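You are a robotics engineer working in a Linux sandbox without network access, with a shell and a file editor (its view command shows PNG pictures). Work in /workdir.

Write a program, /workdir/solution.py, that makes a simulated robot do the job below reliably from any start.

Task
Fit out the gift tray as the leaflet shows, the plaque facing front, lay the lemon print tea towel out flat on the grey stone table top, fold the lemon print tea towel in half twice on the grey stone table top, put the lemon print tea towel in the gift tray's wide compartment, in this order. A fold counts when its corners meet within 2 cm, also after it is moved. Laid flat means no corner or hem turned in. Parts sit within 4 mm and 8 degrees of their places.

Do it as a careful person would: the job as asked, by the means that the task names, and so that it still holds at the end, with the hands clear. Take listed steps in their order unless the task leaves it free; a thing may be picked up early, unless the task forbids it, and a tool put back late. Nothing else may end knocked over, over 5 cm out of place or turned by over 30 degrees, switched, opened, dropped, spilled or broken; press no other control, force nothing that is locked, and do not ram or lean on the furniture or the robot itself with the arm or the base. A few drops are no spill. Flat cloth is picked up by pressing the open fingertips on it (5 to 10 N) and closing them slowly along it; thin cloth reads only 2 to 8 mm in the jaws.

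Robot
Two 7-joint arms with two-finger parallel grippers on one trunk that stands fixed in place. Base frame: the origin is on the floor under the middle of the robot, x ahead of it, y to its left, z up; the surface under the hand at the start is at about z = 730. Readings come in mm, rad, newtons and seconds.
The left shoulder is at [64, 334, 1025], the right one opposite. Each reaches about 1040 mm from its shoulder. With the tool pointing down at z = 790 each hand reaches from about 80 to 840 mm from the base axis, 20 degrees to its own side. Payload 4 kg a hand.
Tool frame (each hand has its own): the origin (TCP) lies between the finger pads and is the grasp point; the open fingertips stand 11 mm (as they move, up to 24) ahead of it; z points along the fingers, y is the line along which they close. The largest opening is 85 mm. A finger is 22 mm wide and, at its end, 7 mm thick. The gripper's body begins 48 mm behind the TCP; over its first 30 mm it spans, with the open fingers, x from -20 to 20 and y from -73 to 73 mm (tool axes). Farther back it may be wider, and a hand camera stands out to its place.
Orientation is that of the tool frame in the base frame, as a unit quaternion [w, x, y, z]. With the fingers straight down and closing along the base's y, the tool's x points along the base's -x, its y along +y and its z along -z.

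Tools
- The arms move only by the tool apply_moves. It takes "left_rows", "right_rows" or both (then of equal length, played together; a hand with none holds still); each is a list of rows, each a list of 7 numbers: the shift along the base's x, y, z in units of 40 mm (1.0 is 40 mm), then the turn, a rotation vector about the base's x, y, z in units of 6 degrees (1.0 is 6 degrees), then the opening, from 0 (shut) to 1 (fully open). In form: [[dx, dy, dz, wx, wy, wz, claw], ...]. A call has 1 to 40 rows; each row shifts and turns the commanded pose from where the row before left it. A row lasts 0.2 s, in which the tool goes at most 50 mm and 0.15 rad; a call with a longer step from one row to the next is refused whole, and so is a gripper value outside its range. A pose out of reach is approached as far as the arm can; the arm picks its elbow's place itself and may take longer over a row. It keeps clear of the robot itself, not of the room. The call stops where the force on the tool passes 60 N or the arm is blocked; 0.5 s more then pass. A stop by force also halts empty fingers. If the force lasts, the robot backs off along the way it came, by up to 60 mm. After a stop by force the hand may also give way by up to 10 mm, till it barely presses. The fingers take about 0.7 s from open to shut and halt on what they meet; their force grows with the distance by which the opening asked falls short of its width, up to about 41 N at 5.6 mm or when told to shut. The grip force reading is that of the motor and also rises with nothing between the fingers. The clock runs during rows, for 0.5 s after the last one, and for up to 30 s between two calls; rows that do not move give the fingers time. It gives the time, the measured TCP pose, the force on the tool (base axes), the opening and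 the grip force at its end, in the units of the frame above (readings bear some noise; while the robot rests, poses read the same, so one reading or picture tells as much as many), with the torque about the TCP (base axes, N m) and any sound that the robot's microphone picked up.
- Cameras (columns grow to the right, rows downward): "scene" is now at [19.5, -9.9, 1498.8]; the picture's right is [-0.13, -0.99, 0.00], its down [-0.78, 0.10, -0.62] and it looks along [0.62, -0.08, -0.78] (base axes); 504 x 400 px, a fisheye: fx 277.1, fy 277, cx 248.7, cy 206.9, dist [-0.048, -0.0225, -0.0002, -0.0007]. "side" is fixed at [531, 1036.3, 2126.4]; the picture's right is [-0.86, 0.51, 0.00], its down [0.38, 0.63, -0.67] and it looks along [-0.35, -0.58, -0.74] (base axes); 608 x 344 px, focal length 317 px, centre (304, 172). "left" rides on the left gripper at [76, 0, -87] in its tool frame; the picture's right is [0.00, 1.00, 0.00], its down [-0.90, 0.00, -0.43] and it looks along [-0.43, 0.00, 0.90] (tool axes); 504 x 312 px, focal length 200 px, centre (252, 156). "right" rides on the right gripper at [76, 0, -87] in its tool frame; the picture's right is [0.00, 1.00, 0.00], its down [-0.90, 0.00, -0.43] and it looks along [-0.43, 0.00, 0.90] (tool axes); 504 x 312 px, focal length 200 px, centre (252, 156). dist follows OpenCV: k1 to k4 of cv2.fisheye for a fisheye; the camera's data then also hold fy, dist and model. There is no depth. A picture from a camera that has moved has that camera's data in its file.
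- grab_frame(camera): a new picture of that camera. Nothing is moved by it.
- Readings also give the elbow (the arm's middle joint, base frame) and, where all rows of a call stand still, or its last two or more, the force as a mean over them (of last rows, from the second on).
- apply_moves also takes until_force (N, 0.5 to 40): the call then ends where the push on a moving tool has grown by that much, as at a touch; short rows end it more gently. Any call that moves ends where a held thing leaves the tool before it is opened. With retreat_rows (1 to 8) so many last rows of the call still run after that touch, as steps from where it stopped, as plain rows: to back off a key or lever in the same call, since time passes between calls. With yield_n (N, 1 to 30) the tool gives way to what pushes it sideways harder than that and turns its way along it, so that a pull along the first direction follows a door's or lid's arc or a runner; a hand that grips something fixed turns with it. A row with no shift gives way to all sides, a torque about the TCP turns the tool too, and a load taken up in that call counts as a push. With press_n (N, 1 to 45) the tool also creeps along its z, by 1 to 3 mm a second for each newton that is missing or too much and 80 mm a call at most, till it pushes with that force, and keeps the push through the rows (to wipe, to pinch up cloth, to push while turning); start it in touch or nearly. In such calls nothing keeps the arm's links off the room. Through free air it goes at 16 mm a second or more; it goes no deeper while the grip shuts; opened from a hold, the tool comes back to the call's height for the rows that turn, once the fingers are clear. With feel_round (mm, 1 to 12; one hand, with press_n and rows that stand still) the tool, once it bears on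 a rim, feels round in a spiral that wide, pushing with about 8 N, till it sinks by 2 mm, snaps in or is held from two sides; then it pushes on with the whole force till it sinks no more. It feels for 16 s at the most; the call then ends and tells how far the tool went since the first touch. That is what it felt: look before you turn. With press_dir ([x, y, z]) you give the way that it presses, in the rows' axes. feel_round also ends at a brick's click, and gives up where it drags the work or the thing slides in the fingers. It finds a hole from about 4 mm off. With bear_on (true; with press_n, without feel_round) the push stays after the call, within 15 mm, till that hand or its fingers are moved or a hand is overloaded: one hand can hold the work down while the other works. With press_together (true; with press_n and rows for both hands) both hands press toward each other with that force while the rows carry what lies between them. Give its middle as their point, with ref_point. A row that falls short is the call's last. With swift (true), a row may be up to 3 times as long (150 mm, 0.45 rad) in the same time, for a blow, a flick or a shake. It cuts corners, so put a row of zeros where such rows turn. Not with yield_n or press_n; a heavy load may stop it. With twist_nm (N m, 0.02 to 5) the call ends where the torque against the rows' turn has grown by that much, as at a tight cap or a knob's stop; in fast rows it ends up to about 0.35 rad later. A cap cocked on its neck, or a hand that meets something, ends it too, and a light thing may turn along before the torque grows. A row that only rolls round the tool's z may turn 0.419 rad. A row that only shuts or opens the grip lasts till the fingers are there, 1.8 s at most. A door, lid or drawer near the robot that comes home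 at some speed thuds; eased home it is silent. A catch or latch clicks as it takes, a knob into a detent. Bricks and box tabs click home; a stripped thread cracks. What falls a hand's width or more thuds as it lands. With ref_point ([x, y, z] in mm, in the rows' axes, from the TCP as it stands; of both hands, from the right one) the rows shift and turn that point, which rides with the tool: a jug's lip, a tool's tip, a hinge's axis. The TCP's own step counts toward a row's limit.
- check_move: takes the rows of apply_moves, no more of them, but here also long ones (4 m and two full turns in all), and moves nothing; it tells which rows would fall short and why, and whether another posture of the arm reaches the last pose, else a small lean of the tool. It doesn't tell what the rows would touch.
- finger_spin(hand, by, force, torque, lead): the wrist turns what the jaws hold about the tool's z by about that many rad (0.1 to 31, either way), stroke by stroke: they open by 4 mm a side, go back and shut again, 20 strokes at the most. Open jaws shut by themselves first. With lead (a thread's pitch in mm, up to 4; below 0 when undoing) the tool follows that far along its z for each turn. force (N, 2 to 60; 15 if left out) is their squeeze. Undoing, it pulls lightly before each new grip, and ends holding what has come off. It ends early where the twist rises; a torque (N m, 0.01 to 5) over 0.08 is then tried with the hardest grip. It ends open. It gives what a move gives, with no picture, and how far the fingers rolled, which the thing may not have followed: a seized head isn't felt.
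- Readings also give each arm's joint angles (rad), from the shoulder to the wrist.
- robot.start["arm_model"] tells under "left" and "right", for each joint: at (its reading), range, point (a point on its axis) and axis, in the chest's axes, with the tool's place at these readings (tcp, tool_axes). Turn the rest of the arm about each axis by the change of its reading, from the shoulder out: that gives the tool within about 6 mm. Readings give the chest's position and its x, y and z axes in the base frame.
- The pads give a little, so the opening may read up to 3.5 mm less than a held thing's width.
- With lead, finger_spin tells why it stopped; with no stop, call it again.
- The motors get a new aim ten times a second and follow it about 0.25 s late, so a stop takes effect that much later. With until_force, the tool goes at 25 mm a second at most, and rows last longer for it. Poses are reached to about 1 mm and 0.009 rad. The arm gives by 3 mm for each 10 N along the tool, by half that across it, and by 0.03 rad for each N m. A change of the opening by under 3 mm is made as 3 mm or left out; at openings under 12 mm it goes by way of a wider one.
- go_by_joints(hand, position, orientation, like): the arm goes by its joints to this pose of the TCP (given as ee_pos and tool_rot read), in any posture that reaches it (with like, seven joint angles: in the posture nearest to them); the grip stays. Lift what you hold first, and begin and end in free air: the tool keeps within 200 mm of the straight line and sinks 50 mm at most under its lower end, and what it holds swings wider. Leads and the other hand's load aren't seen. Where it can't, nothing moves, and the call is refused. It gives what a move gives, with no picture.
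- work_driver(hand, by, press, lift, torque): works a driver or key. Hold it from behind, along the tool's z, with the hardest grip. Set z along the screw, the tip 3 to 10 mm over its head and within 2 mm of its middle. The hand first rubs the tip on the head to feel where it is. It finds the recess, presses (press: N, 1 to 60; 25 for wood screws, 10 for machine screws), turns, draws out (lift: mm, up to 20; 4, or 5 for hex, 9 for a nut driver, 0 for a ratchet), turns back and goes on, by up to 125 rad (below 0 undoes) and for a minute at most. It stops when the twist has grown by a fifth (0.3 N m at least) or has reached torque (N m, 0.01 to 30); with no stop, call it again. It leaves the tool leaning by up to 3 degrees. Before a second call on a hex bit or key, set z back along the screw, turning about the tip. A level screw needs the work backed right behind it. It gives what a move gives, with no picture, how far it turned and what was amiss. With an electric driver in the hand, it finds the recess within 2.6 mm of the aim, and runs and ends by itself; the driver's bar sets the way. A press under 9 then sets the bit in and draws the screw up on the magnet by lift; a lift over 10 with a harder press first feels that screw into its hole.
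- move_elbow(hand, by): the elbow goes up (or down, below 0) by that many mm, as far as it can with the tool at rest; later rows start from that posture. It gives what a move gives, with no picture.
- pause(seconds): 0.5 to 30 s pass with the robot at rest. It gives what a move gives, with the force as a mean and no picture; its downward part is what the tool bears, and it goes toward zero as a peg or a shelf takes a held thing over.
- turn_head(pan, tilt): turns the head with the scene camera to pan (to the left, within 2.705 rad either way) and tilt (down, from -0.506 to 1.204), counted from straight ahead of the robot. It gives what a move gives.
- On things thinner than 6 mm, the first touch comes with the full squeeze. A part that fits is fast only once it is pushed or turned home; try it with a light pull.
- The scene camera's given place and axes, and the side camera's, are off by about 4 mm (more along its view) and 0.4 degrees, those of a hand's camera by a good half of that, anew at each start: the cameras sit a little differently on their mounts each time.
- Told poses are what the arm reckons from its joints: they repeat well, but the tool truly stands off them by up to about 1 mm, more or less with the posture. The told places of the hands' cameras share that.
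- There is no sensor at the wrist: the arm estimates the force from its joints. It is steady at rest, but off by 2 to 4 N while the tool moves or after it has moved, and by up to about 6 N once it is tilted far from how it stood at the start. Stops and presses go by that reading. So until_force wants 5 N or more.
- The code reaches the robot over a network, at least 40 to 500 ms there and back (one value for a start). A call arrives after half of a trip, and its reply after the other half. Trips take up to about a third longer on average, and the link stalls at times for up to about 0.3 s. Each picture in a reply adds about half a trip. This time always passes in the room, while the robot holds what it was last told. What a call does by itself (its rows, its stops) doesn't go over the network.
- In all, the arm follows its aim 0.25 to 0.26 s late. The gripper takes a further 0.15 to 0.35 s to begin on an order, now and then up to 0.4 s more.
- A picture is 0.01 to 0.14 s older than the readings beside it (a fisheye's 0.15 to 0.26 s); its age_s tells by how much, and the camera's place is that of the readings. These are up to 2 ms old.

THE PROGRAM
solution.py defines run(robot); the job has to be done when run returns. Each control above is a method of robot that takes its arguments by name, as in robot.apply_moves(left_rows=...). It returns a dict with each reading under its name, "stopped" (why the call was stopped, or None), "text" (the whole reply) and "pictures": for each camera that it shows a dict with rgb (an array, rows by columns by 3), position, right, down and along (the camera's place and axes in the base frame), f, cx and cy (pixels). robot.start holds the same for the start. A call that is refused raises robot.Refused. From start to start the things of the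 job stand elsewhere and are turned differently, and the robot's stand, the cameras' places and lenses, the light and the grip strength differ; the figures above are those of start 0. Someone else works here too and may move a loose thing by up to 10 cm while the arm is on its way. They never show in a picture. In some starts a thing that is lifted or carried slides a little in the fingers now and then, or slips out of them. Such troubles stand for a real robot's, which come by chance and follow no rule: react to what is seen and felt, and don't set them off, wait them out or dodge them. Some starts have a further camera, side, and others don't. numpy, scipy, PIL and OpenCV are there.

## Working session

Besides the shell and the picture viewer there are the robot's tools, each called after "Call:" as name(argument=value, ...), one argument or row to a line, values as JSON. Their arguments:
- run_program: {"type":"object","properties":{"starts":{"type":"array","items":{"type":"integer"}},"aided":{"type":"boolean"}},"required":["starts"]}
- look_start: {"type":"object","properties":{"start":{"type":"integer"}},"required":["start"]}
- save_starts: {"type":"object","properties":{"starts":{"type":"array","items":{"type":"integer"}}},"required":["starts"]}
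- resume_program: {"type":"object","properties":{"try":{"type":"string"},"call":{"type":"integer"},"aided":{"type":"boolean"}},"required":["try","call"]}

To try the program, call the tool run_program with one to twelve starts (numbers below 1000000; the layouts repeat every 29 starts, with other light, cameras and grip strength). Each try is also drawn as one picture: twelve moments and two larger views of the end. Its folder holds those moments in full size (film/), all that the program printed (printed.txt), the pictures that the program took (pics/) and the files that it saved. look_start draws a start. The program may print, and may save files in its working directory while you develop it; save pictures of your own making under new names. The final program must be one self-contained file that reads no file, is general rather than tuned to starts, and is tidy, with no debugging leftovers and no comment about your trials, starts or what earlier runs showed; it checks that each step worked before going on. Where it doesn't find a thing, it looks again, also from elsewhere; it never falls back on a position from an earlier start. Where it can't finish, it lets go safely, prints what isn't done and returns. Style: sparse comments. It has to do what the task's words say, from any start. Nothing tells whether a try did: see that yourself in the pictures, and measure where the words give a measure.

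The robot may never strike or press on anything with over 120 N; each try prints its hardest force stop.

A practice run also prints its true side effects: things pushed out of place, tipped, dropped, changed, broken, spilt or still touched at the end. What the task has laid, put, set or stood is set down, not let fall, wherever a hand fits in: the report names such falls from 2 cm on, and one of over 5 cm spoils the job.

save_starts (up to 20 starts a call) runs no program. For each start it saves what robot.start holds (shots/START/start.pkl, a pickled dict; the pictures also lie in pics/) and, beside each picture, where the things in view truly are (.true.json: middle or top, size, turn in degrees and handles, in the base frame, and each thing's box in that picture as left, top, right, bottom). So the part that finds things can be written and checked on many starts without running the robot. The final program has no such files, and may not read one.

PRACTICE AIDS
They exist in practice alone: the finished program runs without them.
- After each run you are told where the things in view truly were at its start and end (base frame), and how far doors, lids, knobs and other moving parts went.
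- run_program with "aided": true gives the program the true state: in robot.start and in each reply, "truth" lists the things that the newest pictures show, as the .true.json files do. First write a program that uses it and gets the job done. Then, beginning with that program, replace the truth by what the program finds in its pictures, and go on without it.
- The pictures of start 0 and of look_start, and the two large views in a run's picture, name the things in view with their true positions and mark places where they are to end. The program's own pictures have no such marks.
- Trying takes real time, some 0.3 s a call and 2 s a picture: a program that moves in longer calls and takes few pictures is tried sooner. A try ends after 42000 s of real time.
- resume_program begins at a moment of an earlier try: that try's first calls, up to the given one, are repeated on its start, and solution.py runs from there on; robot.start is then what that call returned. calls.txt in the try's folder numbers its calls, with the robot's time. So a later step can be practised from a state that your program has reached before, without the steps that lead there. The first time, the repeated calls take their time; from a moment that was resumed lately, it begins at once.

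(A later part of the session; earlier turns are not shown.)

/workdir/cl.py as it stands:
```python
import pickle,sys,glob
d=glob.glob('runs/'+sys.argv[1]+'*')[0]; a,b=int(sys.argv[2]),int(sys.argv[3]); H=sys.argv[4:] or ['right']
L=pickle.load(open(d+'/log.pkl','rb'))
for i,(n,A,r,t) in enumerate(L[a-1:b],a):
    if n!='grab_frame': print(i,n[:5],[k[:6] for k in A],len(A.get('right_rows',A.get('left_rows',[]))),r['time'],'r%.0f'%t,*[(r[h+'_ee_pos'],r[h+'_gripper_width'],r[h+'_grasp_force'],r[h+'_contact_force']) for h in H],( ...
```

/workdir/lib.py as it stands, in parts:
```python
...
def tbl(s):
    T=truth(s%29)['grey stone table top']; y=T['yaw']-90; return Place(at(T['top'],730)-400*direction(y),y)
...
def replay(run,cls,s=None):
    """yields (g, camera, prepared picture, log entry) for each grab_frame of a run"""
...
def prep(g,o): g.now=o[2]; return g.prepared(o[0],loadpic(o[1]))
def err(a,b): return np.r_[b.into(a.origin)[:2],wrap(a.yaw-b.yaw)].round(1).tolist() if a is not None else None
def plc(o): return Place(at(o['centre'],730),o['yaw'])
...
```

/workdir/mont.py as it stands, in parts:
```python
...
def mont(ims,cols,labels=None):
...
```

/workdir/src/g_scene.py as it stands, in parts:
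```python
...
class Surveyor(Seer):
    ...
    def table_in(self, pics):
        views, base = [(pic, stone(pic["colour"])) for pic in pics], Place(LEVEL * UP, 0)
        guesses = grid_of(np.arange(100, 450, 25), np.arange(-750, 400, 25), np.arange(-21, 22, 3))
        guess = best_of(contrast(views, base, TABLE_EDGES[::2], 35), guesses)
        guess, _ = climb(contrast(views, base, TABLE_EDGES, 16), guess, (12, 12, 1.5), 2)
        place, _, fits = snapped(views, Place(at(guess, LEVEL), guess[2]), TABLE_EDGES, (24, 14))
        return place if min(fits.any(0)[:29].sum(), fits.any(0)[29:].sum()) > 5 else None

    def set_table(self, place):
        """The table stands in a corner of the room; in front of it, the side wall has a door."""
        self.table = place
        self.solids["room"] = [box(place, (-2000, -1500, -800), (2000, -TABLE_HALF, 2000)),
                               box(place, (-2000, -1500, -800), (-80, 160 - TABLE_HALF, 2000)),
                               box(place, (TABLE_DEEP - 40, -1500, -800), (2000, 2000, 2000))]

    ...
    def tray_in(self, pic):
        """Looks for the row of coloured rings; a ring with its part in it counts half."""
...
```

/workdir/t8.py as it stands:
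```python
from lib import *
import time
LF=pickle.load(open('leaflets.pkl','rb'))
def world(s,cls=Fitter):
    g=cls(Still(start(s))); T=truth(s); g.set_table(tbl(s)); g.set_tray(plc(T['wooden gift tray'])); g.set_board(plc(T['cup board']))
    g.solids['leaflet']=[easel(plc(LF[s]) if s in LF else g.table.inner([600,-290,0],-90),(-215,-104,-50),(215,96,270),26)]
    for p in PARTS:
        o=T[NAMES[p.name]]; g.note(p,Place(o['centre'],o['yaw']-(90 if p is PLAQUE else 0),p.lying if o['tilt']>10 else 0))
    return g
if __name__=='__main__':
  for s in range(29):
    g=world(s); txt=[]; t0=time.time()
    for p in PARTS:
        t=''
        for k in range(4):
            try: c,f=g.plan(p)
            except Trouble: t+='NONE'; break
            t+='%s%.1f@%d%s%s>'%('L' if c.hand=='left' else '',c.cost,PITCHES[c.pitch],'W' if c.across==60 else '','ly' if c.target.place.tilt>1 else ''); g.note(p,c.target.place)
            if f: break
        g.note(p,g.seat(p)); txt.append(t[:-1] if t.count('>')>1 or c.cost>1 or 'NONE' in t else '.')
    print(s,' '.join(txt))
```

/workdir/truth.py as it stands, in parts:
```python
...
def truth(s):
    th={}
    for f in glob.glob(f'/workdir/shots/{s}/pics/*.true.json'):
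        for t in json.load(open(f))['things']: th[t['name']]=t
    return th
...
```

Call:
run_program(
  starts=[116,117,118,119,120,121,122,123,124,125,126,127],
  aided=true,
)

```text
start 116: the program ran to its end; ended at 1083 s after 393 calls; force stops 0; side effects: none; picture: runs/034_start116/film.png
truly, at the start (base frame, mm): wooden gift tray middle [465.0, -780.0, 748.0], turned 173.0 degrees; tray divider middle [443.0, -98.0, 761.0], turned -68.0 degrees; blue gift cup middle [286.0, -14.0, 764.0], turned 73.0 degrees; yellow gift cup middle [380.0, 7.0, 764.0], turned 30.0 degrees; green gift cup middle [416.0, 103.0, 749.0], turned -119.0 degrees; citrus candle middle [472.0, 3.0, 764.0], turned 39.0 degrees; gift plaque middle [522.0, 30.0, 768.0], turned -68.0 degrees; lemon print tea towel middle [443.0, -405.0, 748.0], its own corners [[508.0, -369.0, 731.0], [385.0, -299.0, 731.0], [418.0, -552.0, 731.0], [574.0, -447.0, 731.0]], 32% lying open; grey stone table top top [634.0, -362.0, 730.0], turned 91.0 degrees; gift tray's wide compartment top [511.0, -786.0, 736.0], turned 173.0 degrees; cup board middle [420.0, -42.0, 740.0], turned -68.0 degrees
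truly, at the end (base frame, mm): wooden gift tray middle [465.0, -781.0, 748.0], turned 173.0 degrees; tray divider middle [410.0, -774.0, 759.0], turned 173.0 degrees; blue gift cup middle [377.0, -671.0, 764.0], turned -53.0 degrees; yellow gift cup middle [370.0, -729.0, 764.0], turned -113.0 degrees; green gift cup middle [362.0, -786.0, 764.0], turned -125.0 degrees; citrus candle middle [355.0, -844.0, 765.0], turned -58.0 degrees; gift plaque middle [351.0, -884.0, 768.0], turned 173.0 degrees; lemon print tea towel middle [402.0, -32.0, 739.0], its own corners [[366.0, -7.0, 749.0], [431.0, 121.0, 731.0], [385.0, 151.0, 751.0], [441.0, -212.0, 735.0]], 41% lying open; grey stone table top top [634.0, -362.0, 730.0], turned 91.0 degrees; gift tray's wide compartment top [511.0, -786.0, 736.0], turned 173.0 degrees; folded blue t-shirt middle [608.0, 462.0, 781.0], turned -89.0 degrees; folded blue t-shirt middle [609.0, 457.0, 761.0], turned -88.0 degrees; folded blue t-shirt middle [607.0, 463.0, 740.0], turned -90.0 degrees; terracotta tile middle [414.0, 469.0, 734.0], turned -89.0 degrees

start 117: the program ran to its end; ended at 461 s after 255 calls; force stops 0; side effects: none; picture: runs/034_start117/film.png
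truly, at the start (base frame, mm): wooden gift tray middle [509.0, -490.0, 748.0], turned 166.0 degrees; tray divider middle [460.0, 176.0, 761.0], turned -71.0 degrees; blue gift cup middle [479.0, 233.0, 764.0], turned 126.0 degrees; yellow gift cup middle [493.0, 328.0, 764.0], turned -86.0 degrees; green gift cup middle [313.0, 215.0, 764.0], turned -147.0 degrees; citrus candle middle [374.0, 284.0, 764.0], turned -24.0 degrees; gift plaque middle [546.0, 300.0, 768.0], turned -71.0 degrees; lemon print tea towel middle [486.0, -84.0, 749.0], its own corners [[571.0, -56.0, 731.0], [427.0, 23.0, 731.0], [437.0, -220.0, 731.0], [622.0, -195.0, 732.0]], 34% lying open; grey stone table top top [637.0, -68.0, 730.0], turned 93.0 degrees; gift tray's wide compartment top [554.0, -501.0, 736.0], turned 166.0 degrees; cup board middle [440.0, 233.0, 740.0], turned -71.0 degrees
truly, at the end (base frame, mm): wooden gift tray middle [509.0, -490.0, 748.0], turned 166.0 degrees; tray divider middle [456.0, -477.0, 759.0], turned 166.0 degrees; blue gift cup middle [434.0, -371.0, 764.0], turned 67.0 degrees; yellow gift cup middle [421.0, -428.0, 764.0], turned 111.0 degrees; green gift cup middle [407.0, -484.0, 764.0], turned 64.0 degrees; citrus candle middle [392.0, -541.0, 765.0], turned 38.0 degrees; gift plaque middle [383.0, -579.0, 768.0], turned 166.0 degrees; lemon print tea towel middle [424.0, 72.0, 735.0], its own corners [[667.0, -38.0, 731.0], [220.0, -73.0, 729.0], [305.0, 156.0, 739.0], [599.0, 187.0, 733.0]], 78% lying open; grey stone table top top [637.0, -68.0, 730.0], turned 93.0 degrees; gift tray's wide compartment top [554.0, -501.0, 736.0], turned 166.0 degrees; cup board middle [851.0, 252.0, 740.0], turned -87.0 degrees

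start 118: the program ran to its end; ended at 1058 s after 385 calls; force stops 0; side effects: none; picture: runs/034_start118/film.png
truly, at the start (base frame, mm): wooden gift tray middle [389.0, -768.0, 748.0], turned -135.0 degrees; tray divider middle [394.0, -104.0, 761.0], turned -88.0 degrees; blue gift cup middle [383.0, 12.0, 764.0], turned 44.0 degrees; yellow gift cup middle [449.0, 90.0, 749.0], turned -6.0 degrees; green gift cup middle [276.0, -43.0, 764.0], turned 106.0 degrees; citrus candle middle [266.0, 20.0, 764.0], turned 86.0 degrees; gift plaque middle [513.0, -12.0, 768.0], turned -88.0 degrees; lemon print tea towel middle [326.0, -365.0, 749.0], its own corners [[411.0, -352.0, 731.0], [287.0, -250.0, 731.0], [251.0, -497.0, 731.0], [450.0, -412.0, 732.0]], 31% lying open; grey stone table top top [584.0, -386.0, 730.0], turned 86.0 degrees; gift tray's wide compartment top [422.0, -735.0, 736.0], turned -135.0 degrees; cup board middle [392.0, -44.0, 740.0], turned -88.0 degrees; gift tray leaflet middle [817.0, -640.0, 863.0], turned -93.0 degrees
truly, at the end (base frame, mm): wooden gift tray middle [390.0, -769.0, 748.0], turned -134.0 degrees; tray divider middle [353.0, -809.0, 759.0], turned -134.0 degrees; blue gift cup middle [828.0, -7.0, 764.0], turned 38.0 degrees; yellow gift cup middle [431.0, 117.0, 749.0], turned -150.0 degrees; green gift cup middle [336.0, -846.0, 765.0], turned -13.0 degrees; citrus candle middle [374.0, -895.0, 765.0], turned -19.0 degrees; gift plaque middle [403.0, -923.0, 768.0], turned -135.0 degrees; lemon print tea towel middle [432.0, -110.0, 752.0], its own corners [[373.0, -141.0, 747.0], [388.0, -79.0, 759.0], [416.0, -168.0, 752.0], [405.0, -85.0, 731.0]], 14% lying open; grey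 stone table top top [584.0, -386.0, 730.0], turned 86.0 degrees; gift tray's wide compartment top [423.0, -737.0, 736.0], turned -134.0 degrees; folded blue t-shirt middle [627.0, 437.0, 781.0], turned -94.0 degrees; folded blue t-shirt middle [628.0, 432.0, 761.0], turned -93.0 degrees; folded blue t-shirt middle [626.0, 438.0, 740.0], turned -95.0 degrees; terracotta tile middle [434.0, 460.0, 734.0], turned -94.0 degrees

start 119: the program ran to its end; ended at 30 s after 15 calls; force stops 0; side effects: none; picture: runs/034_start119/film.png
truly, at the start (base frame, mm): wooden gift tray middle [456.0, -607.0, 748.0], turned -91.0 degrees; tray divider middle [401.0, 90.0, 761.0], turned -85.0 degrees; blue gift cup middle [314.0, 125.0, 764.0], turned 125.0 degrees; yellow gift cup middle [397.0, 170.0, 764.0], turned 170.0 degrees; green gift cup middle [316.0, 201.0, 764.0], turned 10.0 degrees; citrus candle middle [467.0, 200.0, 764.0], turned -147.0 degrees; gift plaque middle [514.0, 189.0, 768.0], turned -85.0 degrees; lemon print tea towel middle [406.0, -251.0, 749.0], its own corners [[484.0, -201.0, 731.0], [350.0, -149.0, 731.0], [387.0, -391.0, 731.0], [544.0, -302.0, 731.0]], 30% lying open; grey stone table top top [636.0, -174.0, 730.0], turned 95.0 degrees; gift tray's wide compartment top [457.0, -561.0, 736.0], turned -91.0 degrees; cup board middle [395.0, 150.0, 740.0], turned -85.0 degrees
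truly, at the end (base frame, mm): wooden gift tray middle [456.0, -607.0, 748.0], turned -91.0 degrees; tray divider middle [401.0, 90.0, 761.0], turned -85.0 degrees; blue gift cup middle [314.0, 125.0, 764.0], turned 125.0 degrees; yellow gift cup middle [397.0, 170.0, 764.0], turned 170.0 degrees; green gift cup middle [316.0, 201.0, 764.0], turned 10.0 degrees; citrus candle middle [467.0, 200.0, 764.0], turned -147.0 degrees; gift plaque middle [514.0, 189.0, 768.0], turned -85.0 degrees; lemon print tea towel middle [406.0, -251.0, 749.0], its own corners [[484.0, -201.0, 731.0], [350.0, -149.0, 731.0], [387.0, -391.0, 731.0], [544.0, -302.0, 731.0]], 30% lying open; grey stone table top top [636.0, -174.0, 730.0], turned 95.0 degrees; cup board middle [395.0, 150.0, 740.0], turned -85.0 degrees; terracotta tile middle [351.0, 637.0, 734.0], turned -85.0 degrees; folded blue t-shirt middle [546.0, 646.0, 781.0], turned -85.0 degrees; folded blue t-shirt middle [547.0, 641.0, 761.0], turned -83.0 degrees; folded blue t-shirt middle [545.0, 647.0, 740.0], turned -86.0 degrees

start 120: the program ran to its end; ended at 921 s after 357 calls; force stops 0; side effects: none; picture: runs/034_start120/film.png
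truly, at the start (base frame, mm): wooden gift tray middle [434.0, -818.0, 748.0], turned -79.0 degrees; tray divider middle [381.0, -124.0, 761.0], turned -86.0 degrees; blue gift cup middle [287.0, -85.0, 764.0], turned 152.0 degrees; yellow gift cup middle [375.0, -9.0, 764.0], turned -86.0 degrees; green gift cup middle [359.0, -83.0, 764.0], turned -13.0 degrees; citrus candle middle [440.0, -36.0, 764.0], turned 73.0 degrees; gift plaque middle [496.0, -27.0, 768.0], turned -86.0 degrees; lemon print tea towel middle [403.0, -366.0, 748.0], its own corners [[497.0, -334.0, 731.0], [353.0, -253.0, 731.0], [379.0, -492.0, 731.0], [528.0, -391.0, 737.0]], 33% lying open; grey stone table top top [620.0, -394.0, 730.0], turned 94.0 degrees; gift tray's wide compartment top [426.0, -773.0, 736.0], turned -79.0 degrees; cup board middle [377.0, -64.0, 740.0], turned -86.0 degrees; gift tray leaflet middle [805.0, -650.0, 863.0], turned -71.0 degrees
truly, at the end (base frame, mm): wooden gift tray middle [438.0, -818.0, 748.0], turned -79.0 degrees; tray divider middle [449.0, -871.0, 759.0], turned 101.0 degrees; blue gift cup middle [360.0, -935.0, 764.0], turned -173.0 degrees; yellow gift cup middle [417.0, -925.0, 764.0], turned -120.0 degrees; green gift cup middle [474.0, -914.0, 764.0], turned -64.0 degrees; citrus candle middle [530.0, -904.0, 765.0], turned 39.0 degrees; gift plaque middle [571.0, -895.0, 768.0], turned -79.0 degrees; lemon print tea towel middle [384.0, 47.0, 739.0], its own corners [[563.0, 74.0, 731.0], [303.0, -133.0, 731.0], [172.0, 116.0, 724.0], [471.0, 40.0, 731.0]], 54% lying open; grey stone table top top [620.0, -394.0, 730.0], turned 94.0 degrees; gift tray's wide compartment top [429.0, -773.0, 736.0], turned -79.0 degrees;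 folded blue t-shirt middle [553.0, 428.0, 781.0], turned -86.0 degrees; folded blue t-shirt middle [554.0, 423.0, 761.0], turned -85.0 degrees; folded blue t-shirt middle [552.0, 429.0, 740.0], turned -88.0 degrees; terracotta tile middle [359.0, 425.0, 734.0], turned -86.0 degrees

start 121: the program ran to its end; ended at 20 s after 13 calls; force stops 0; side effects: none; picture: runs/034_start121/film.png
truly, at the start (base frame, mm): wooden gift tray middle [465.0, -684.0, 748.0], turned -99.0 degrees; tray divider middle [360.0, -27.0, 761.0], turned -110.0 degrees; blue gift cup middle [261.0, 62.0, 764.0], turned 110.0 degrees; yellow gift cup middle [401.0, 81.0, 764.0], turned -110.0 degrees; green gift cup middle [338.0, 116.0, 764.0], turned -124.0 degrees; citrus candle middle [427.0, 1.0, 764.0], turned -89.0 degrees; gift plaque middle [504.0, 15.0, 768.0], turned -110.0 degrees; lemon print tea towel middle [415.0, -247.0, 749.0], its own corners [[516.0, -219.0, 731.0], [368.0, -140.0, 731.0], [369.0, -377.0, 731.0], [537.0, -264.0, 733.0]], 28% lying open; grey stone table top top [611.0, -296.0, 730.0], turned 92.0 degrees; gift tray's wide compartment top [472.0, -639.0, 736.0], turned -99.0 degrees; cup board middle [380.0, 30.0, 740.0], turned -110.0 degrees
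truly, at the end (base frame, mm): wooden gift tray middle [465.0, -684.0, 748.0], turned -99.0 degrees; tray divider middle [360.0, -27.0, 761.0], turned -110.0 degrees; blue gift cup middle [261.0, 62.0, 764.0], turned 110.0 degrees; yellow gift cup middle [401.0, 81.0, 764.0], turned -110.0 degrees; green gift cup middle [338.0, 116.0, 764.0], turned -124.0 degrees; citrus candle middle [427.0, 1.0, 764.0], turned -89.0 degrees; gift plaque middle [504.0, 15.0, 768.0], turned -110.0 degrees; lemon print tea towel middle [415.0, -247.0, 749.0], its own corners [[516.0, -219.0, 731.0], [368.0, -140.0, 731.0], [369.0, -377.0, 731.0], [537.0, -264.0, 733.0]], 28% lying open; grey stone table top top [611.0, -296.0, 730.0], turned 92.0 degrees; gift tray's wide compartment top [472.0, -639.0, 736.0], turned -99.0 degrees; terracotta tile middle [367.0, 528.0, 734.0], turned -88.0 degrees; folded blue t-shirt middle [561.0, 527.0, 781.0], turned -87.0 degrees; folded blue t-shirt middle [562.0, 522.0, 761.0], turned -86.0 degrees

start 122: the program ran to its end; ended at 618 s after 319 calls; force stops 0; side effects: none; picture: runs/034_start122/film.png
truly, at the start (base frame, mm): wooden gift tray middle [484.0, -496.0, 748.0], turned -77.0 degrees; tray divider middle [415.0, 179.0, 761.0], turned -91.0 degrees; blue gift cup middle [308.0, 246.0, 764.0], turned -123.0 degrees; yellow gift cup middle [436.0, 292.0, 764.0], turned -12.0 degrees; green gift cup middle [348.0, 322.0, 764.0], turned 38.0 degrees; citrus candle middle [486.0, 221.0, 764.0], turned 81.0 degrees; gift plaque middle [539.0, 264.0, 768.0], turned -91.0 degrees; lemon print tea towel middle [403.0, -143.0, 747.0], its own corners [[495.0, -118.0, 731.0], [357.0, -33.0, 731.0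], [356.0, -269.0, 731.0], [539.0, -195.0, 731.0]], 30% lying open; grey stone table top top [631.0, -101.0, 730.0], turned 91.0 degrees; gift tray's wide compartment top [474.0, -451.0, 736.0], turned -77.0 degrees; cup board middle [417.0, 239.0, 740.0], turned -91.0 degrees; gift tray leaflet middle [839.0, -359.0, 863.0], turned -85.0 degrees
truly, at the end (base frame, mm): wooden gift tray middle [485.0, -496.0, 748.0], turned -77.0 degrees; tray divider middle [496.0, -550.0, 759.0], turned -77.0 degrees; blue gift cup middle [740.0, 253.0, 764.0], turned -118.0 degrees; yellow gift cup middle [468.0, -604.0, 764.0], turned -120.0 degrees; green gift cup middle [524.0, -591.0, 764.0], turned -39.0 degrees; citrus candle middle [582.0, -578.0, 765.0], turned -107.0 degrees; gift plaque middle [620.0, -569.0, 768.0], turned -77.0 degrees; lemon print tea towel middle [372.0, 122.0, 736.0], its own corners [[251.0, -17.0, 733.0], [286.0, 180.0, 767.0], [534.0, 107.0, 731.0], [427.0, -95.0, 731.0]], 54% lying open; grey stone table top top [631.0, -101.0, 730.0], turned 91.0 degrees; gift tray's wide compartment top [475.0, -452.0, 736.0], turned -77.0 degrees; cup board middle [851.0, 247.0, 740.0], turned -89.0 degrees; post board middle [571.0, 238.0, 464.0], turned -89.0 degrees

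start 123: the program ran to its end; ended at 657 s after 260 calls; force stops 0; side effects: none; picture: runs/034_start123/film.png
truly, at the start (base frame, mm): wooden gift tray middle [403.0, -730.0, 748.0], turned -7.0 degrees; tray divider middle [412.0, -18.0, 761.0], turned -85.0 degrees; blue gift cup middle [358.0, 23.0, 764.0], turned 141.0 degrees; yellow gift cup middle [416.0, 167.0, 749.0], turned -135.0 degrees; green gift cup middle [287.0, 165.0, 749.0], turned -33.0 degrees; citrus candle middle [484.0, 26.0, 764.0], turned -4.0 degrees; gift plaque middle [526.0, 79.0, 768.0], turned -85.0 degrees; lemon print tea towel middle [341.0, -320.0, 751.0], its own corners [[431.0, -318.0, 731.0], [328.0, -194.0, 731.0], [274.0, -433.0, 731.0], [440.0, -325.0, 749.0]], 28% lying open; grey stone table top top [597.0, -311.0, 730.0], turned 85.0 degrees; gift tray's wide compartment top [357.0, -724.0, 736.0], turned -7.0 degrees; cup board middle [407.0, 41.0, 740.0], turned -85.0 degrees; gift tray leaflet middle [801.0, -682.0, 863.0], turned -107.0 degrees
truly, at the end (base frame, mm): wooden gift tray middle [402.0, -730.0, 748.0], turned -8.0 degrees; tray divider middle [456.0, -736.0, 759.0], turned -8.0 degrees; blue gift cup middle [489.0, -841.0, 764.0], turned -167.0 degrees; yellow gift cup middle [496.0, -783.0, 764.0], turned -139.0 degrees; green gift cup middle [504.0, -726.0, 764.0], turned 66.0 degrees; citrus candle middle [512.0, -667.0, 765.0], turned 78.0 degrees; gift plaque middle [518.0, -628.0, 768.0], turned -8.0 degrees; lemon print tea towel middle [434.0, 129.0, 739.0], its own corners [[601.0, 244.0, 731.0], [282.0, 58.0, 731.0], [270.0, 268.0, 747.0], [558.0, -10.0, 731.0]], 50% lying open; grey stone table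 top top [597.0, -311.0, 730.0], turned 85.0 degrees; gift tray's wide compartment top [356.0, -723.0, 736.0], turned -8.0 degrees; folded blue t-shirt middle [649.0, 507.0, 761.0], turned -93.0 degrees; folded blue t-shirt middle [649.0, 512.0, 781.0], turned -94.0 degrees; cup board middle [845.0, 3.0, 740.0], turned -95.0 degrees; folded blue t-shirt middle [648.0, 513.0, 740.0], turned -96.0 degrees; terracotta tile middle [456.0, 537.0, 734.0], turned -95.0 degrees

start 124: the program ran to its end; ended at 600 s after 273 calls; force stops 0; side effects: none; picture: runs/034_start124/film.png
truly, at the start (base frame, mm): wooden gift tray middle [508.0, -489.0, 748.0], turned -85.0 degrees; tray divider middle [437.0, 225.0, 761.0], turned -87.0 degrees; blue gift cup middle [381.0, 287.0, 764.0], turned -87.0 degrees; yellow gift cup middle [433.0, 340.0, 764.0], turned -87.0 degrees; green gift cup middle [362.0, 355.0, 764.0], turned -169.0 degrees; citrus candle middle [491.0, 320.0, 764.0], turned -92.0 degrees; gift plaque middle [554.0, 319.0, 768.0], turned -87.0 degrees; lemon print tea towel middle [445.0, -79.0, 749.0], its own corners [[531.0, -48.0, 731.0], [384.0, 27.0, 731.0], [411.0, -221.0, 731.0], [568.0, -87.0, 736.0]], 30% lying open; grey stone table top top [663.0, -63.0, 730.0], turned 92.0 degrees; gift tray's wide compartment top [504.0, -444.0, 736.0], turned -85.0 degrees; cup board middle [433.0, 285.0, 740.0], turned -87.0 degrees
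truly, at the end (base frame, mm): wooden gift tray middle [508.0, -488.0, 748.0], turned -85.0 degrees; tray divider middle [514.0, -543.0, 759.0], turned -85.0 degrees; blue gift cup middle [818.0, 302.0, 764.0], turned -88.0 degrees; yellow gift cup middle [871.0, 354.0, 764.0], turned -88.0 degrees; green gift cup middle [800.0, 371.0, 764.0], turned -171.0 degrees; citrus candle middle [928.0, 333.0, 764.0], turned -93.0 degrees; gift plaque middle [538.0, -413.0, 738.0], turned -134.0 degrees; lemon print tea towel middle [492.0, 183.0, 745.0], its own corners [[302.0, 172.0, 731.0], [504.0, 76.0, 738.0], [564.0, 95.0, 731.0], [427.0, 262.0, 731.0]], 27% lying open; grey stone table top top [663.0, -63.0, 730.0], turned 92.0 degrees; gift tray's wide compartment top [504.0, -442.0, 736.0], turned -85.0 degrees; cup board middle [870.0, 299.0, 740.0], turned -88.0 degrees

start 125: the program ran to its end; ended at 1001 s after 402 calls; force stops 0; side effects: none; picture: runs/034_start125/film.png
truly, at the start (base frame, mm): wooden gift tray middle [415.0, -481.0, 748.0], turned -166.0 degrees; tray divider middle [395.0, 187.0, 761.0], turned -83.0 degrees; blue gift cup middle [342.0, 221.0, 764.0], turned 178.0 degrees; yellow gift cup middle [337.0, 317.0, 764.0], turned -11.0 degrees; green gift cup middle [413.0, 383.0, 749.0], turned -165.0 degrees; citrus candle middle [456.0, 274.0, 764.0], turned 80.0 degrees; gift plaque middle [504.0, 290.0, 768.0], turned -83.0 degrees; lemon print tea towel middle [351.0, -58.0, 746.0], its own corners [[438.0, -23.0, 731.0], [299.0, 53.0, 731.0], [316.0, -184.0, 731.0], [505.0, -161.0, 732.0]], 36% lying open; grey stone table top top [592.0, -65.0, 730.0], turned 90.0 degrees; gift tray's wide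 compartment top [459.0, -471.0, 736.0], turned -166.0 degrees; cup board middle [387.0, 246.0, 740.0], turned -83.0 degrees
truly, at the end (base frame, mm): wooden gift tray middle [414.0, -482.0, 748.0], turned -166.0 degrees; tray divider middle [361.0, -495.0, 759.0], turned -166.0 degrees; blue gift cup middle [293.0, -410.0, 764.0], turned 132.0 degrees; yellow gift cup middle [307.0, -467.0, 764.0], turned 62.0 degrees; green gift cup middle [321.0, -523.0, 764.0], turned -149.0 degrees; citrus candle middle [333.0, -580.0, 765.0], turned -71.0 degrees; gift plaque middle [344.0, -619.0, 768.0], turned -166.0 degrees; lemon print tea towel middle [321.0, 6.0, 732.0], its own corners [[442.0, 243.0, 731.0], [471.0, -209.0, 731.0], [201.0, -210.0, 734.0], [204.0, 220.0, 731.0]], 78% lying open; grey stone table top top [592.0, -65.0, 730.0], turned 90.0 degrees; gift tray's wide compartment top [459.0, -471.0, 736.0], turned -166.0 degrees

start 126: the program ran to its end; ended at 1062 s after 395 calls; force stops 0; side effects: none; picture: runs/034_start126/film.png
truly, at the start (base frame, mm): wooden gift tray middle [459.0, -477.0, 748.0], turned 179.0 degrees; tray divider middle [400.0, 211.0, 761.0], turned -83.0 degrees; blue gift cup middle [390.0, 269.0, 764.0], turned -74.0 degrees; yellow gift cup middle [362.0, 402.0, 749.0], turned 7.0 degrees; green gift cup middle [303.0, 304.0, 764.0], turned -88.0 degrees; citrus candle middle [429.0, 359.0, 764.0], turned 63.0 degrees; gift plaque middle [510.0, 314.0, 768.0], turned -83.0 degrees; lemon print tea towel middle [386.0, 33.0, 749.0], its own corners [[471.0, 43.0, 731.0], [355.0, 152.0, 731.0], [351.0, -97.0, 731.0], [495.0, 32.0, 732.0]], 29% lying open; grey stone table top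 top [596.0, -42.0, 730.0], turned 92.0 degrees; gift tray's wide compartment top [505.0, -478.0, 736.0], turned 179.0 degrees; cup board middle [392.0, 270.0, 740.0], turned -83.0 degrees
truly, at the end (base frame, mm): wooden gift tray middle [457.0, -479.0, 748.0], turned 179.0 degrees; tray divider middle [403.0, -478.0, 759.0], turned 179.0 degrees; blue gift cup middle [358.0, -379.0, 764.0], turned 14.0 degrees; yellow gift cup middle [357.0, -437.0, 764.0], turned 45.0 degrees; green gift cup middle [356.0, -495.0, 764.0], turned -43.0 degrees; citrus candle middle [355.0, -552.0, 765.0], turned -86.0 degrees; gift plaque middle [354.0, -593.0, 768.0], turned 179.0 degrees; lemon print tea towel middle [327.0, 5.0, 735.0], its own corners [[526.0, -171.0, 731.0], [214.0, 76.0, 731.0], [218.0, 230.0, 731.0], [219.0, -213.0, 732.0]], 64% lying open; grey stone table top top [596.0, -42.0, 730.0], turned 92.0 degrees; gift tray's wide compartment top [503.0, -480.0, 736.0], turned 179.0 degrees

start 127: the program ran to its end; ended at 982 s after 353 calls; force stops 1, the hardest at 186 N; side effects: none; picture: runs/034_start127/film.png
truly, at the start (base frame, mm): wooden gift tray middle [388.0, -876.0, 748.0], turned -94.0 degrees; tray divider middle [441.0, -171.0, 761.0], turned -84.0 degrees; blue gift cup middle [416.0, -123.0, 764.0], turned 23.0 degrees; yellow gift cup middle [263.0, -44.0, 756.0], turned -165.0 degrees; green gift cup middle [367.0, -42.0, 764.0], turned -115.0 degrees; citrus candle middle [306.0, -117.0, 764.0], turned 162.0 degrees; gift plaque middle [554.0, -71.0, 768.0], turned -84.0 degrees; lemon print tea towel middle [332.0, -526.0, 748.0], its own corners [[411.0, -506.0, 731.0], [301.0, -406.0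, 731.0], [295.0, -654.0, 731.0], [440.0, -551.0, 731.0]], 28% lying open; grey stone table top top [582.0, -498.0, 730.0], turned 85.0 degrees; gift tray's wide compartment top [391.0, -830.0, 736.0], turned -94.0 degrees; cup board middle [435.0, -111.0, 740.0], turned -84.0 degrees; folded blue t-shirt middle [637.0, 324.0, 781.0], turned -95.0 degrees
truly, at the end (base frame, mm): wooden gift tray middle [384.0, -877.0, 748.0], turned -94.0 degrees; tray divider middle [387.0, -908.0, 754.0], turned 176.0 degrees; blue gift cup middle [813.0, -154.0, 764.0], turned 13.0 degrees; yellow gift cup middle [263.0, -44.0, 756.0], turned -165.0 degrees; green gift cup middle [778.0, -66.0, 764.0], turned -126.0 degrees; citrus candle middle [705.0, -129.0, 764.0], turned 154.0 degrees; gift plaque middle [953.0, -127.0, 768.0], turned -94.0 degrees; lemon print tea towel middle [413.0, 7.0, 734.0], its own corners [[633.0, 54.0, 731.0], [441.0, 105.0, 745.0], [232.0, 100.0, 689.0], [477.0, -196.0, 743.0]], 57% lying open; grey stone table top top [582.0, -498.0, 730.0], turned 85.0 degrees; gift tray's wide compartment top [387.0, -831.0, 736.0], turned -94.0 degrees; folded blue t-shirt middle [637.0, 324.0, 781.0], turned -95.0 degrees; folded blue t-shirt middle [637.0, 319.0, 761.0], turned -93.0 degrees; folded blue t-shirt middle [636.0, 326.0, 740.0], turned -96.0 degrees; terracotta tile middle [444.0, 350.0, 734.0], turned -95.0 degrees
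```

```bash
cd /workdir; for s in 119 121 118 122 124 127; do echo == $s; sed '/^TOWEL/,$d' runs/034_start$s/out.txt | grep -v '    see \|down True\|seated True' | cut -c1-150; done; tail -5 runs/034_start119/out.txt;  tail -5 runs/034_start121/out.txt
```

```text
== 119
TRAY FAILED the tray is not to be seen
DONE t 29.9 real 51
== 121
  ! 5 ['right hand out of reach, approached as far as the arm can: row 8 (row 8: joint 6, 7 at its end (1 is at the shoulder); short by 6.']
  ! 8 ['right hand out of reach, approached as far as the arm can: row 2 (row 2: joint 6, 7 at its end (1 is at the shoulder); short by 8.']
  ! 11 ['right hand out of reach, approached as far as the arm can: row 2 (row 2: joint 6, 7 at its end (1 is at the shoulder); short by 9.']
TRAY FAILED the right hand does not get to [ 359. -693. 1029.]
DONE t 20.3 real 35
== 118
stock ['yellow cup']
divider r cost 0.0 0 w6 seat c21
  ! 37 ['stopped in row 5 (right hand): it sank and bears again, or is held from two sides; the commanded pose is now the measured one']
plaque r cost 0.2 -20 w4 seat c45
candle r cost 0.0 10 w39 seat c69
stock ['green cup']
green cup r cost 0.0 0 w41 seat c91
    unconfirmed 0.31 [-1.7, -3.5, 0.0] true [3.2, 8.9, 1.0] tilt53/0
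    seated False [-7.1, -3.4, 1.0] 53
    TROUBLE green cup does not sit right c109 [252.0, -372.0, 132.0] 85.2
    peer 0.51 [104.2, -462.7, 14.2] tilt53/149
    peer 0.48 [4.6, -6.9, 20.4] tilt53/87
    peer 0.44 [44.4, -559.8, 15.7] tilt53/79
    peer 0.46 [66.3, -402.8, 15.7] tilt53/79
    peer 0.43 [-16.0, -516.4, -12.3] tilt53/140
    peer 0.55 [89.7, -399.4, 6.5] tilt53/115
    peer 0.43 [-17.9, -518.3, -29.7] tilt53/90
    peer 0.56 [-24.2, -439.9, -10.6] tilt53/144
    peer 0.53 [60.3, -549.2, 12.0] tilt53/175
    peer 0.37 [4.5, -496.3, -34.1] tilt53/114
    peer 0.59 [-33.6, -438.5, -13.3] tilt53/131
    peer 0.44 [-28.9, -506.9, 15.7] tilt53/79
TRAY FAILED the green cup is not to be seen
DONE t 498.4 real 871
== 122
divider r cost 0.0 0 w6 seat c33
  ! 48 ['stopped in row 5 (right hand): it sank and bears again, or is held from two sides; the commanded pose is now the measured one']
plaque r cost 2.2 20 w4 bench0 c56
plaque r cost 0.0 0 w4 seat c72
stock ['blue cup']
candle r cost 0.0 -10 w39 seat c102
stock ['blue cup']
green cup r cost 0.0 10 w41 seat c131
yellow cup r cost 0.0 10 w41 seat c154
stock ['blue cup']
blue cup r cost 9.6 -70 w41 bench79 c177
    unconfirmed 0.00 [-5.9, -3.1, 0.0] true [91.1, 322.8, 14.7] tilt0/79
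    TROUBLE blue cup is not where it was c180 [-3.0, 22.0, 68.0] 62.4
    peer 0.35 [3.3, 521.8, 14.7] tilt0/79
  ! 197 ["right hand out of reach, approached as far as the arm can: row 13 (row 13: the arm would meet the robot's body; short by 18.0 mm a"]
  ! 199 ['right hand out of reach, approached as far as the arm can: row 3 (row 3: the arm would meet the other arm; short by 16.0 mm and 0.']
  ! 201 ['right hand out of reach, approached as far as the arm can: row 2 (row 2: the arm would meet the other arm; short by 6.0 mm and 0.0']
  ! 203 ["right hand out of reach, approached as far as the arm can: row 8 (row 8: the arm would meet the robot's body; short by 6.0 mm and "]
    peer 0.26 [79.8, 382.4, -61.6] tilt0/55
    peer 0.52 [-16.5, 514.4, 2.0] tilt0/87
    peer 0.53 [-185.2, 437.6, 20.9] tilt0/72
  ! 237 ['right hand out of reach, approached as far as the arm can: row 14 (row 14: the arm would meet the other arm; short by 13.0 mm and ']
  ! 239 ["right hand out of reach, approached as far as the arm can: row 2 (row 2: the arm would meet the robot's body; short by 22.0 mm and"]
  ! 241 ['right hand out of reach, approached as far as the arm can: row 3 (row 3: the arm would meet the other arm; short by 15.0 mm and 0.']
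  ! 252 ['stopped in row 8 (right hand): the arm was blocked (upper arm on something outside); the commanded pose is now the measured one']
    peer 0.33 [-24.5, 513.9, 14.7] tilt0/79
TRAY FAILED the blue cup is not to be seen
DONE t 476.4 real 896
== 124
divider r cost 0.0 0 w6 seat c37
  ! 52 ['stopped in row 5 (right hand): it sank and bears again, or is held from two sides; the commanded pose is now the measured one']
    down False 14.6 ['press_n', 'feel_round']
  ! 59 ['stopped in row 5 (right hand): it sank and bears again, or is held from two sides; the commanded pose is now the measured one']
    down False 13.8 ['press_n', 'feel_round']
divider r cost 0.0 0 w6 seat c63
  ! 79 ['stopped in row 5 (right hand): it sank and bears again, or is held from two sides; the commanded pose is now the measured one']
plaque r cost 2.9 -30 w4 bench0 c87
  ! 100 ['stopped in row 4 (right hand): the held thing left the tool; the commanded pose is now the measured one']
    TROUBLE ing slips out of the fingers c100 [227.0, -382.0, 123.0] 0.0
    peer 0.16 [191.6, 695.9, 72.0] tilt90/21
    peer 0.84 [0.0, 0.2, -0.2] tilt90/90
    TROUBLE plaque cannot be reached c120 [233.0, -400.0, 114.0] 85.0
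    peer 0.84 [0.0, 0.2, -0.2] tilt90/90
    TROUBLE plaque cannot be reached c130 [233.0, -400.0, 115.0] 85.0
    peer 0.84 [0.0, 0.0, -0.3] tilt90/90
    TROUBLE plaque cannot be reached c140 [232.0, -399.0, 115.0] 85.0
    peer 0.85 [0.0, 0.0, -0.4] tilt90/90
    TROUBLE plaque cannot be reached c150 [232.0, -399.0, 115.0] 85.0
    peer 0.85 [0.0, 0.2, -0.3] tilt90/90
    TROUBLE plaque cannot be reached c160 [232.0, -399.0, 116.0] 85.0
    peer 0.84 [0.0, 0.0, -0.3] tilt90/90
    TROUBLE plaque cannot be reached c170 [232.0, -398.0, 116.0] 85.0
    peer 0.85 [0.0, 0.1, -0.3] tilt90/90
    TROUBLE plaque cannot be reached c180 [232.0, -398.0, 116.0] 85.0
    peer 0.84 [0.0, 0.0, -0.2] tilt90/90
    TROUBLE plaque cannot be reached c190 [232.0, -398.0, 116.0] 85.0
    peer 0.85 [0.0, 0.0, -0.2] tilt90/90
    TROUBLE plaque cannot be reached c200 [232.0, -397.0, 117.0] 85.0
TRAY FAILED the plaque is not in its place
DONE t 407.6 real 741
== 127
stock ['yellow cup']
divider r cost 0.0 -10 w6 seat c21
  ! 38 ['stopped in row 5 (right hand): it sank and bears again, or is held from two sides; the commanded pose is now the measured one']
    down False 20.5 ['press_n', 'feel_round']
  ! 45 ['stopped in row 5 (right hand): it sank and bears again, or is held from two sides; the commanded pose is now the measured one']
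    down False 5.3 ['press_n', 'feel_round']
divider r cost 0.0 -10 w6 seat c49
  ! 63 ['stopped in row 1 (right hand): the force on the tool passed its limit at 186 N (the readings are from after the stop); the command']
    down False 41.0 ['press_n', 'feel_round']
    unconfirmed 0.92 [17.9, 11.7, 0.0] true [-24.5, 5.3, -5.0] tilt90/0
    seated False [-23.3, 5.2, -5.0] 90
    TROUBLE divider does not sit right c79 [234.0, -362.0, 131.0] 85.1
    peer 0.96 [-1.8, 0.2, 1.4] tilt90/87
    TROUBLE divider cannot be reached c88 [162.0, -418.0, 94.0] 85.1
    peer 0.77 [-224.4, 132.1, -155.7] tilt90/82
    peer 0.96 [-1.5, 0.4, 1.5] tilt90/85
    TROUBLE divider cannot be reached c102 [162.0, -418.0, 94.0] 85.1
    peer 0.76 [-232.5, 127.1, -150.2] tilt90/85
    peer 0.96 [-1.0, 0.4, 1.4] tilt90/84
    TROUBLE divider cannot be reached c116 [162.0, -418.0, 94.0] 85.1
    peer 0.96 [-1.5, 0.6, 1.4] tilt90/86
    TROUBLE divider cannot be reached c124 [162.0, -419.0, 93.0] 85.1
    peer 0.74 [-69.5, 189.3, -259.9] tilt90/98
    peer 0.96 [-0.9, 0.4, 1.4] tilt90/83
    TROUBLE divider cannot be reached c138 [162.0, -419.0, 94.0] 85.1
    peer 0.96 [-0.5, 0.4, 1.5] tilt90/83
    TROUBLE divider cannot be reached c146 [163.0, -419.0, 92.0] 85.1
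    peer 0.80 [-151.0, 256.5, -230.3] tilt90/85
divider r cost 7.5 50 w6 bench0 c154
    unconfirmed 0.82 [3.5, -55.4, 0.0] true [-151.0, 256.5, -230.3] tilt90/85
    TROUBLE divider is not where it was c156 [-119.0, -229.0, 196.0] 85.1
    peer 0.96 [-1.6, 1.0, 1.4] tilt90/85
    TROUBLE divider cannot be reached c166 [173.0, -457.0, 91.0] 85.1
TRAY FAILED the divider is not in its place
DONE t 397.1 real 734
  File "solution.py", line 2194, in run
    g.shift_board(g.table.inner([625,g.table.into(home.origin)[1],0],-90)); t0=g.now['time']; g.towel=1
                                                  ^^^^^^^^^^^
AttributeError: 'NoneType' object has no attribute 'origin'

  File "solution.py", line 2194, in run
    g.shift_board(g.table.inner([625,g.table.into(home.origin)[1],0],-90)); t0=g.now['time']; g.towel=1
                                                  ^^^^^^^^^^^
AttributeError: 'NoneType' object has no attribute 'origin'
```

```bash
cd /workdir && cat > t21.py <<'E'
from t8 import *
g,F=replay('034_start119',Finder); ims=[]
sc=[prep(g,o) for o in F if o[0]=='scene']; t=g.table_in(sc[:1]); print(err(t,tbl(119))); g.set_table(t)
for o in F:
    if o[0]=='right':
        pic=prep(g,o); pl,_,fits=g.tray_in(pic); print(err(pl,plc(truth(119%29)['wooden gift tray'])),fits.mean(),g.grey)
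    ims.append(cv2.imread(o[1])[:312])
g,F=replay('034_start122',Finder)
ims+=[cv2.imread(o[1]) for o in F if o[0]=='right'][:2]
cv2.imwrite('v/a.png',mont(ims[:3]+ims[-2:],3))
E
python t21.py; python cl.py 034_start121 1 13 right | cut -c1-200; python - <<'E'
import pickle
L=pickle.load(open('/workdir/runs/034_start121/log.pkl','rb'))
for e in L: print(e[0],e[2].get('right_joint angles'),e[2].get('right_tool_rot'))
E
```

```text
[-5.5, 5.6, 0.2]
[2.2, -2.8, 0.2] 0.5833333333333334 {'scene': array([164., 156., 152.]), 'right': array([168., 165., 161.])}
[0.1, -1.9, 0.3] 0.5069444444444444 {'scene': array([164., 156., 152.]), 'right': array([168., 165., 161.])}
[-466.4, -202.1, 61.6] 0.06944444444444445 {'scene': array([164., 156., 152.]), 'right': array([168., 165., 161.])}
[-740.2, -77.7, -103.9] 0.1875 {'scene': array([164., 156., 152.]), 'right': array([168., 165., 161.])}
1 apply ['left_r'] 38 8.2 r13 ([421.7, -342.4, 1064.0], 85.2, 0.1, [1.7, 0.6, -2.2]) 
2 move_ ['hand', 'by'] 0 9.4 r2 ([421.6, -342.5, 1064.0], 85.2, 0.1, [1.8, 0.7, -2.1]) 
3 turn_ ['pan', 'tilt'] 0 10.7 r2 ([421.6, -342.5, 1064.1], 85.2, 0.1, [1.8, 0.7, -2.1]) 
5 apply ['right_'] 25 13.2 r5 ([414.7, -433.5, 1054.0], 85.2, 0.0, [0.4, 0.5, -1.3]) 
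6 apply ['right_'] 1 14.0 r1 ([427.3, -411.7, 1034.0], 85.2, 0.1, [-0.8, -0.6, -1.0]) 
7 move_ ['hand', 'by'] 0 14.9 r1 ([427.3, -412.2, 1033.8], 85.2, 0.0, [0.7, 0.7, -1.0]) 
8 apply ['right_'] 21 15.9 r1 ([425.2, -419.3, 1033.7], 85.2, 0.1, [-0.4, 1.3, -2.4]) 
9 apply ['right_'] 1 16.8 r2 ([438.0, -397.6, 1013.8], 85.2, 0.1, [-1.1, -1.8, -1.1]) 
10 move_ ['hand', 'by'] 0 17.7 r1 ([438.0, -397.7, 1013.8], 85.2, 0.0, [0.0, -0.2, -1.6]) 
11 apply ['right_'] 20 18.7 r1 ([434.8, -404.5, 1013.7], 85.2, 0.1, [1.0, 0.5, -1.0]) 
12 apply ['right_'] 1 19.5 r1 ([447.8, -382.3, 993.7], 85.2, 0.0, [1.7, -0.7, -1.0]) 
13 move_ ['hand', 'by'] 0 20.3 r1 ([447.9, -382.7, 993.6], 85.2, 0.1, [0.9, -0.5, -1.4]) 
apply_moves [-1.016, 0.604, -1.634, 1.632, 0.602, 1.555, 2.503] [0.0, 0.0, 1.0, 0.001]
move_elbow [-1.016, 0.606, -1.634, 1.632, 0.602, 1.555, 2.503] [0.0, 0.0, 1.0, 0.001]
turn_head [-1.018, 0.604, -1.634, 1.632, 0.602, 1.555, 2.503] [0.0, 0.0, 1.0, 0.001]
grab_frame None None
apply_moves [-1.019, 1.162, -2.224, 1.672, 1.031, 2.051, 3.058] [0.03, -0.416, 0.909, 0.009]
apply_moves [-0.99, 1.147, -2.136, 1.703, 1.037, 1.958, 3.039] [0.028, -0.415, 0.909, 0.007]
move_elbow [-1.0, 1.138, -2.126, 1.705, 1.031, 1.944, 3.049] [0.029, -0.415, 0.909, 0.008]
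apply_moves [-0.962, 1.215, -2.222, 1.712, 1.079, 2.047, 3.061] [0.032, -0.446, 0.895, 0.006]
apply_moves [-0.93, 1.203, -2.136, 1.737, 1.091, 1.96, 3.044] [0.031, -0.446, 0.895, 0.006]
move_elbow [-0.942, 1.189, -2.119, 1.738, 1.08, 1.939, 3.056] [0.032, -0.446, 0.895, 0.005]
apply_moves [-0.906, 1.265, -2.22, 1.749, 1.126, 2.047, 3.061] [0.035, -0.473, 0.881, 0.004]
apply_moves [-0.881, 1.241, -2.115, 1.766, 1.134, 1.943, 3.058] [0.034, -0.473, 0.881, 0.003]
move_elbow [-0.885, 1.243, -2.117, 1.768, 1.134, 1.939, 3.06] [0.035, -0.473, 0.881, 0.004]
```

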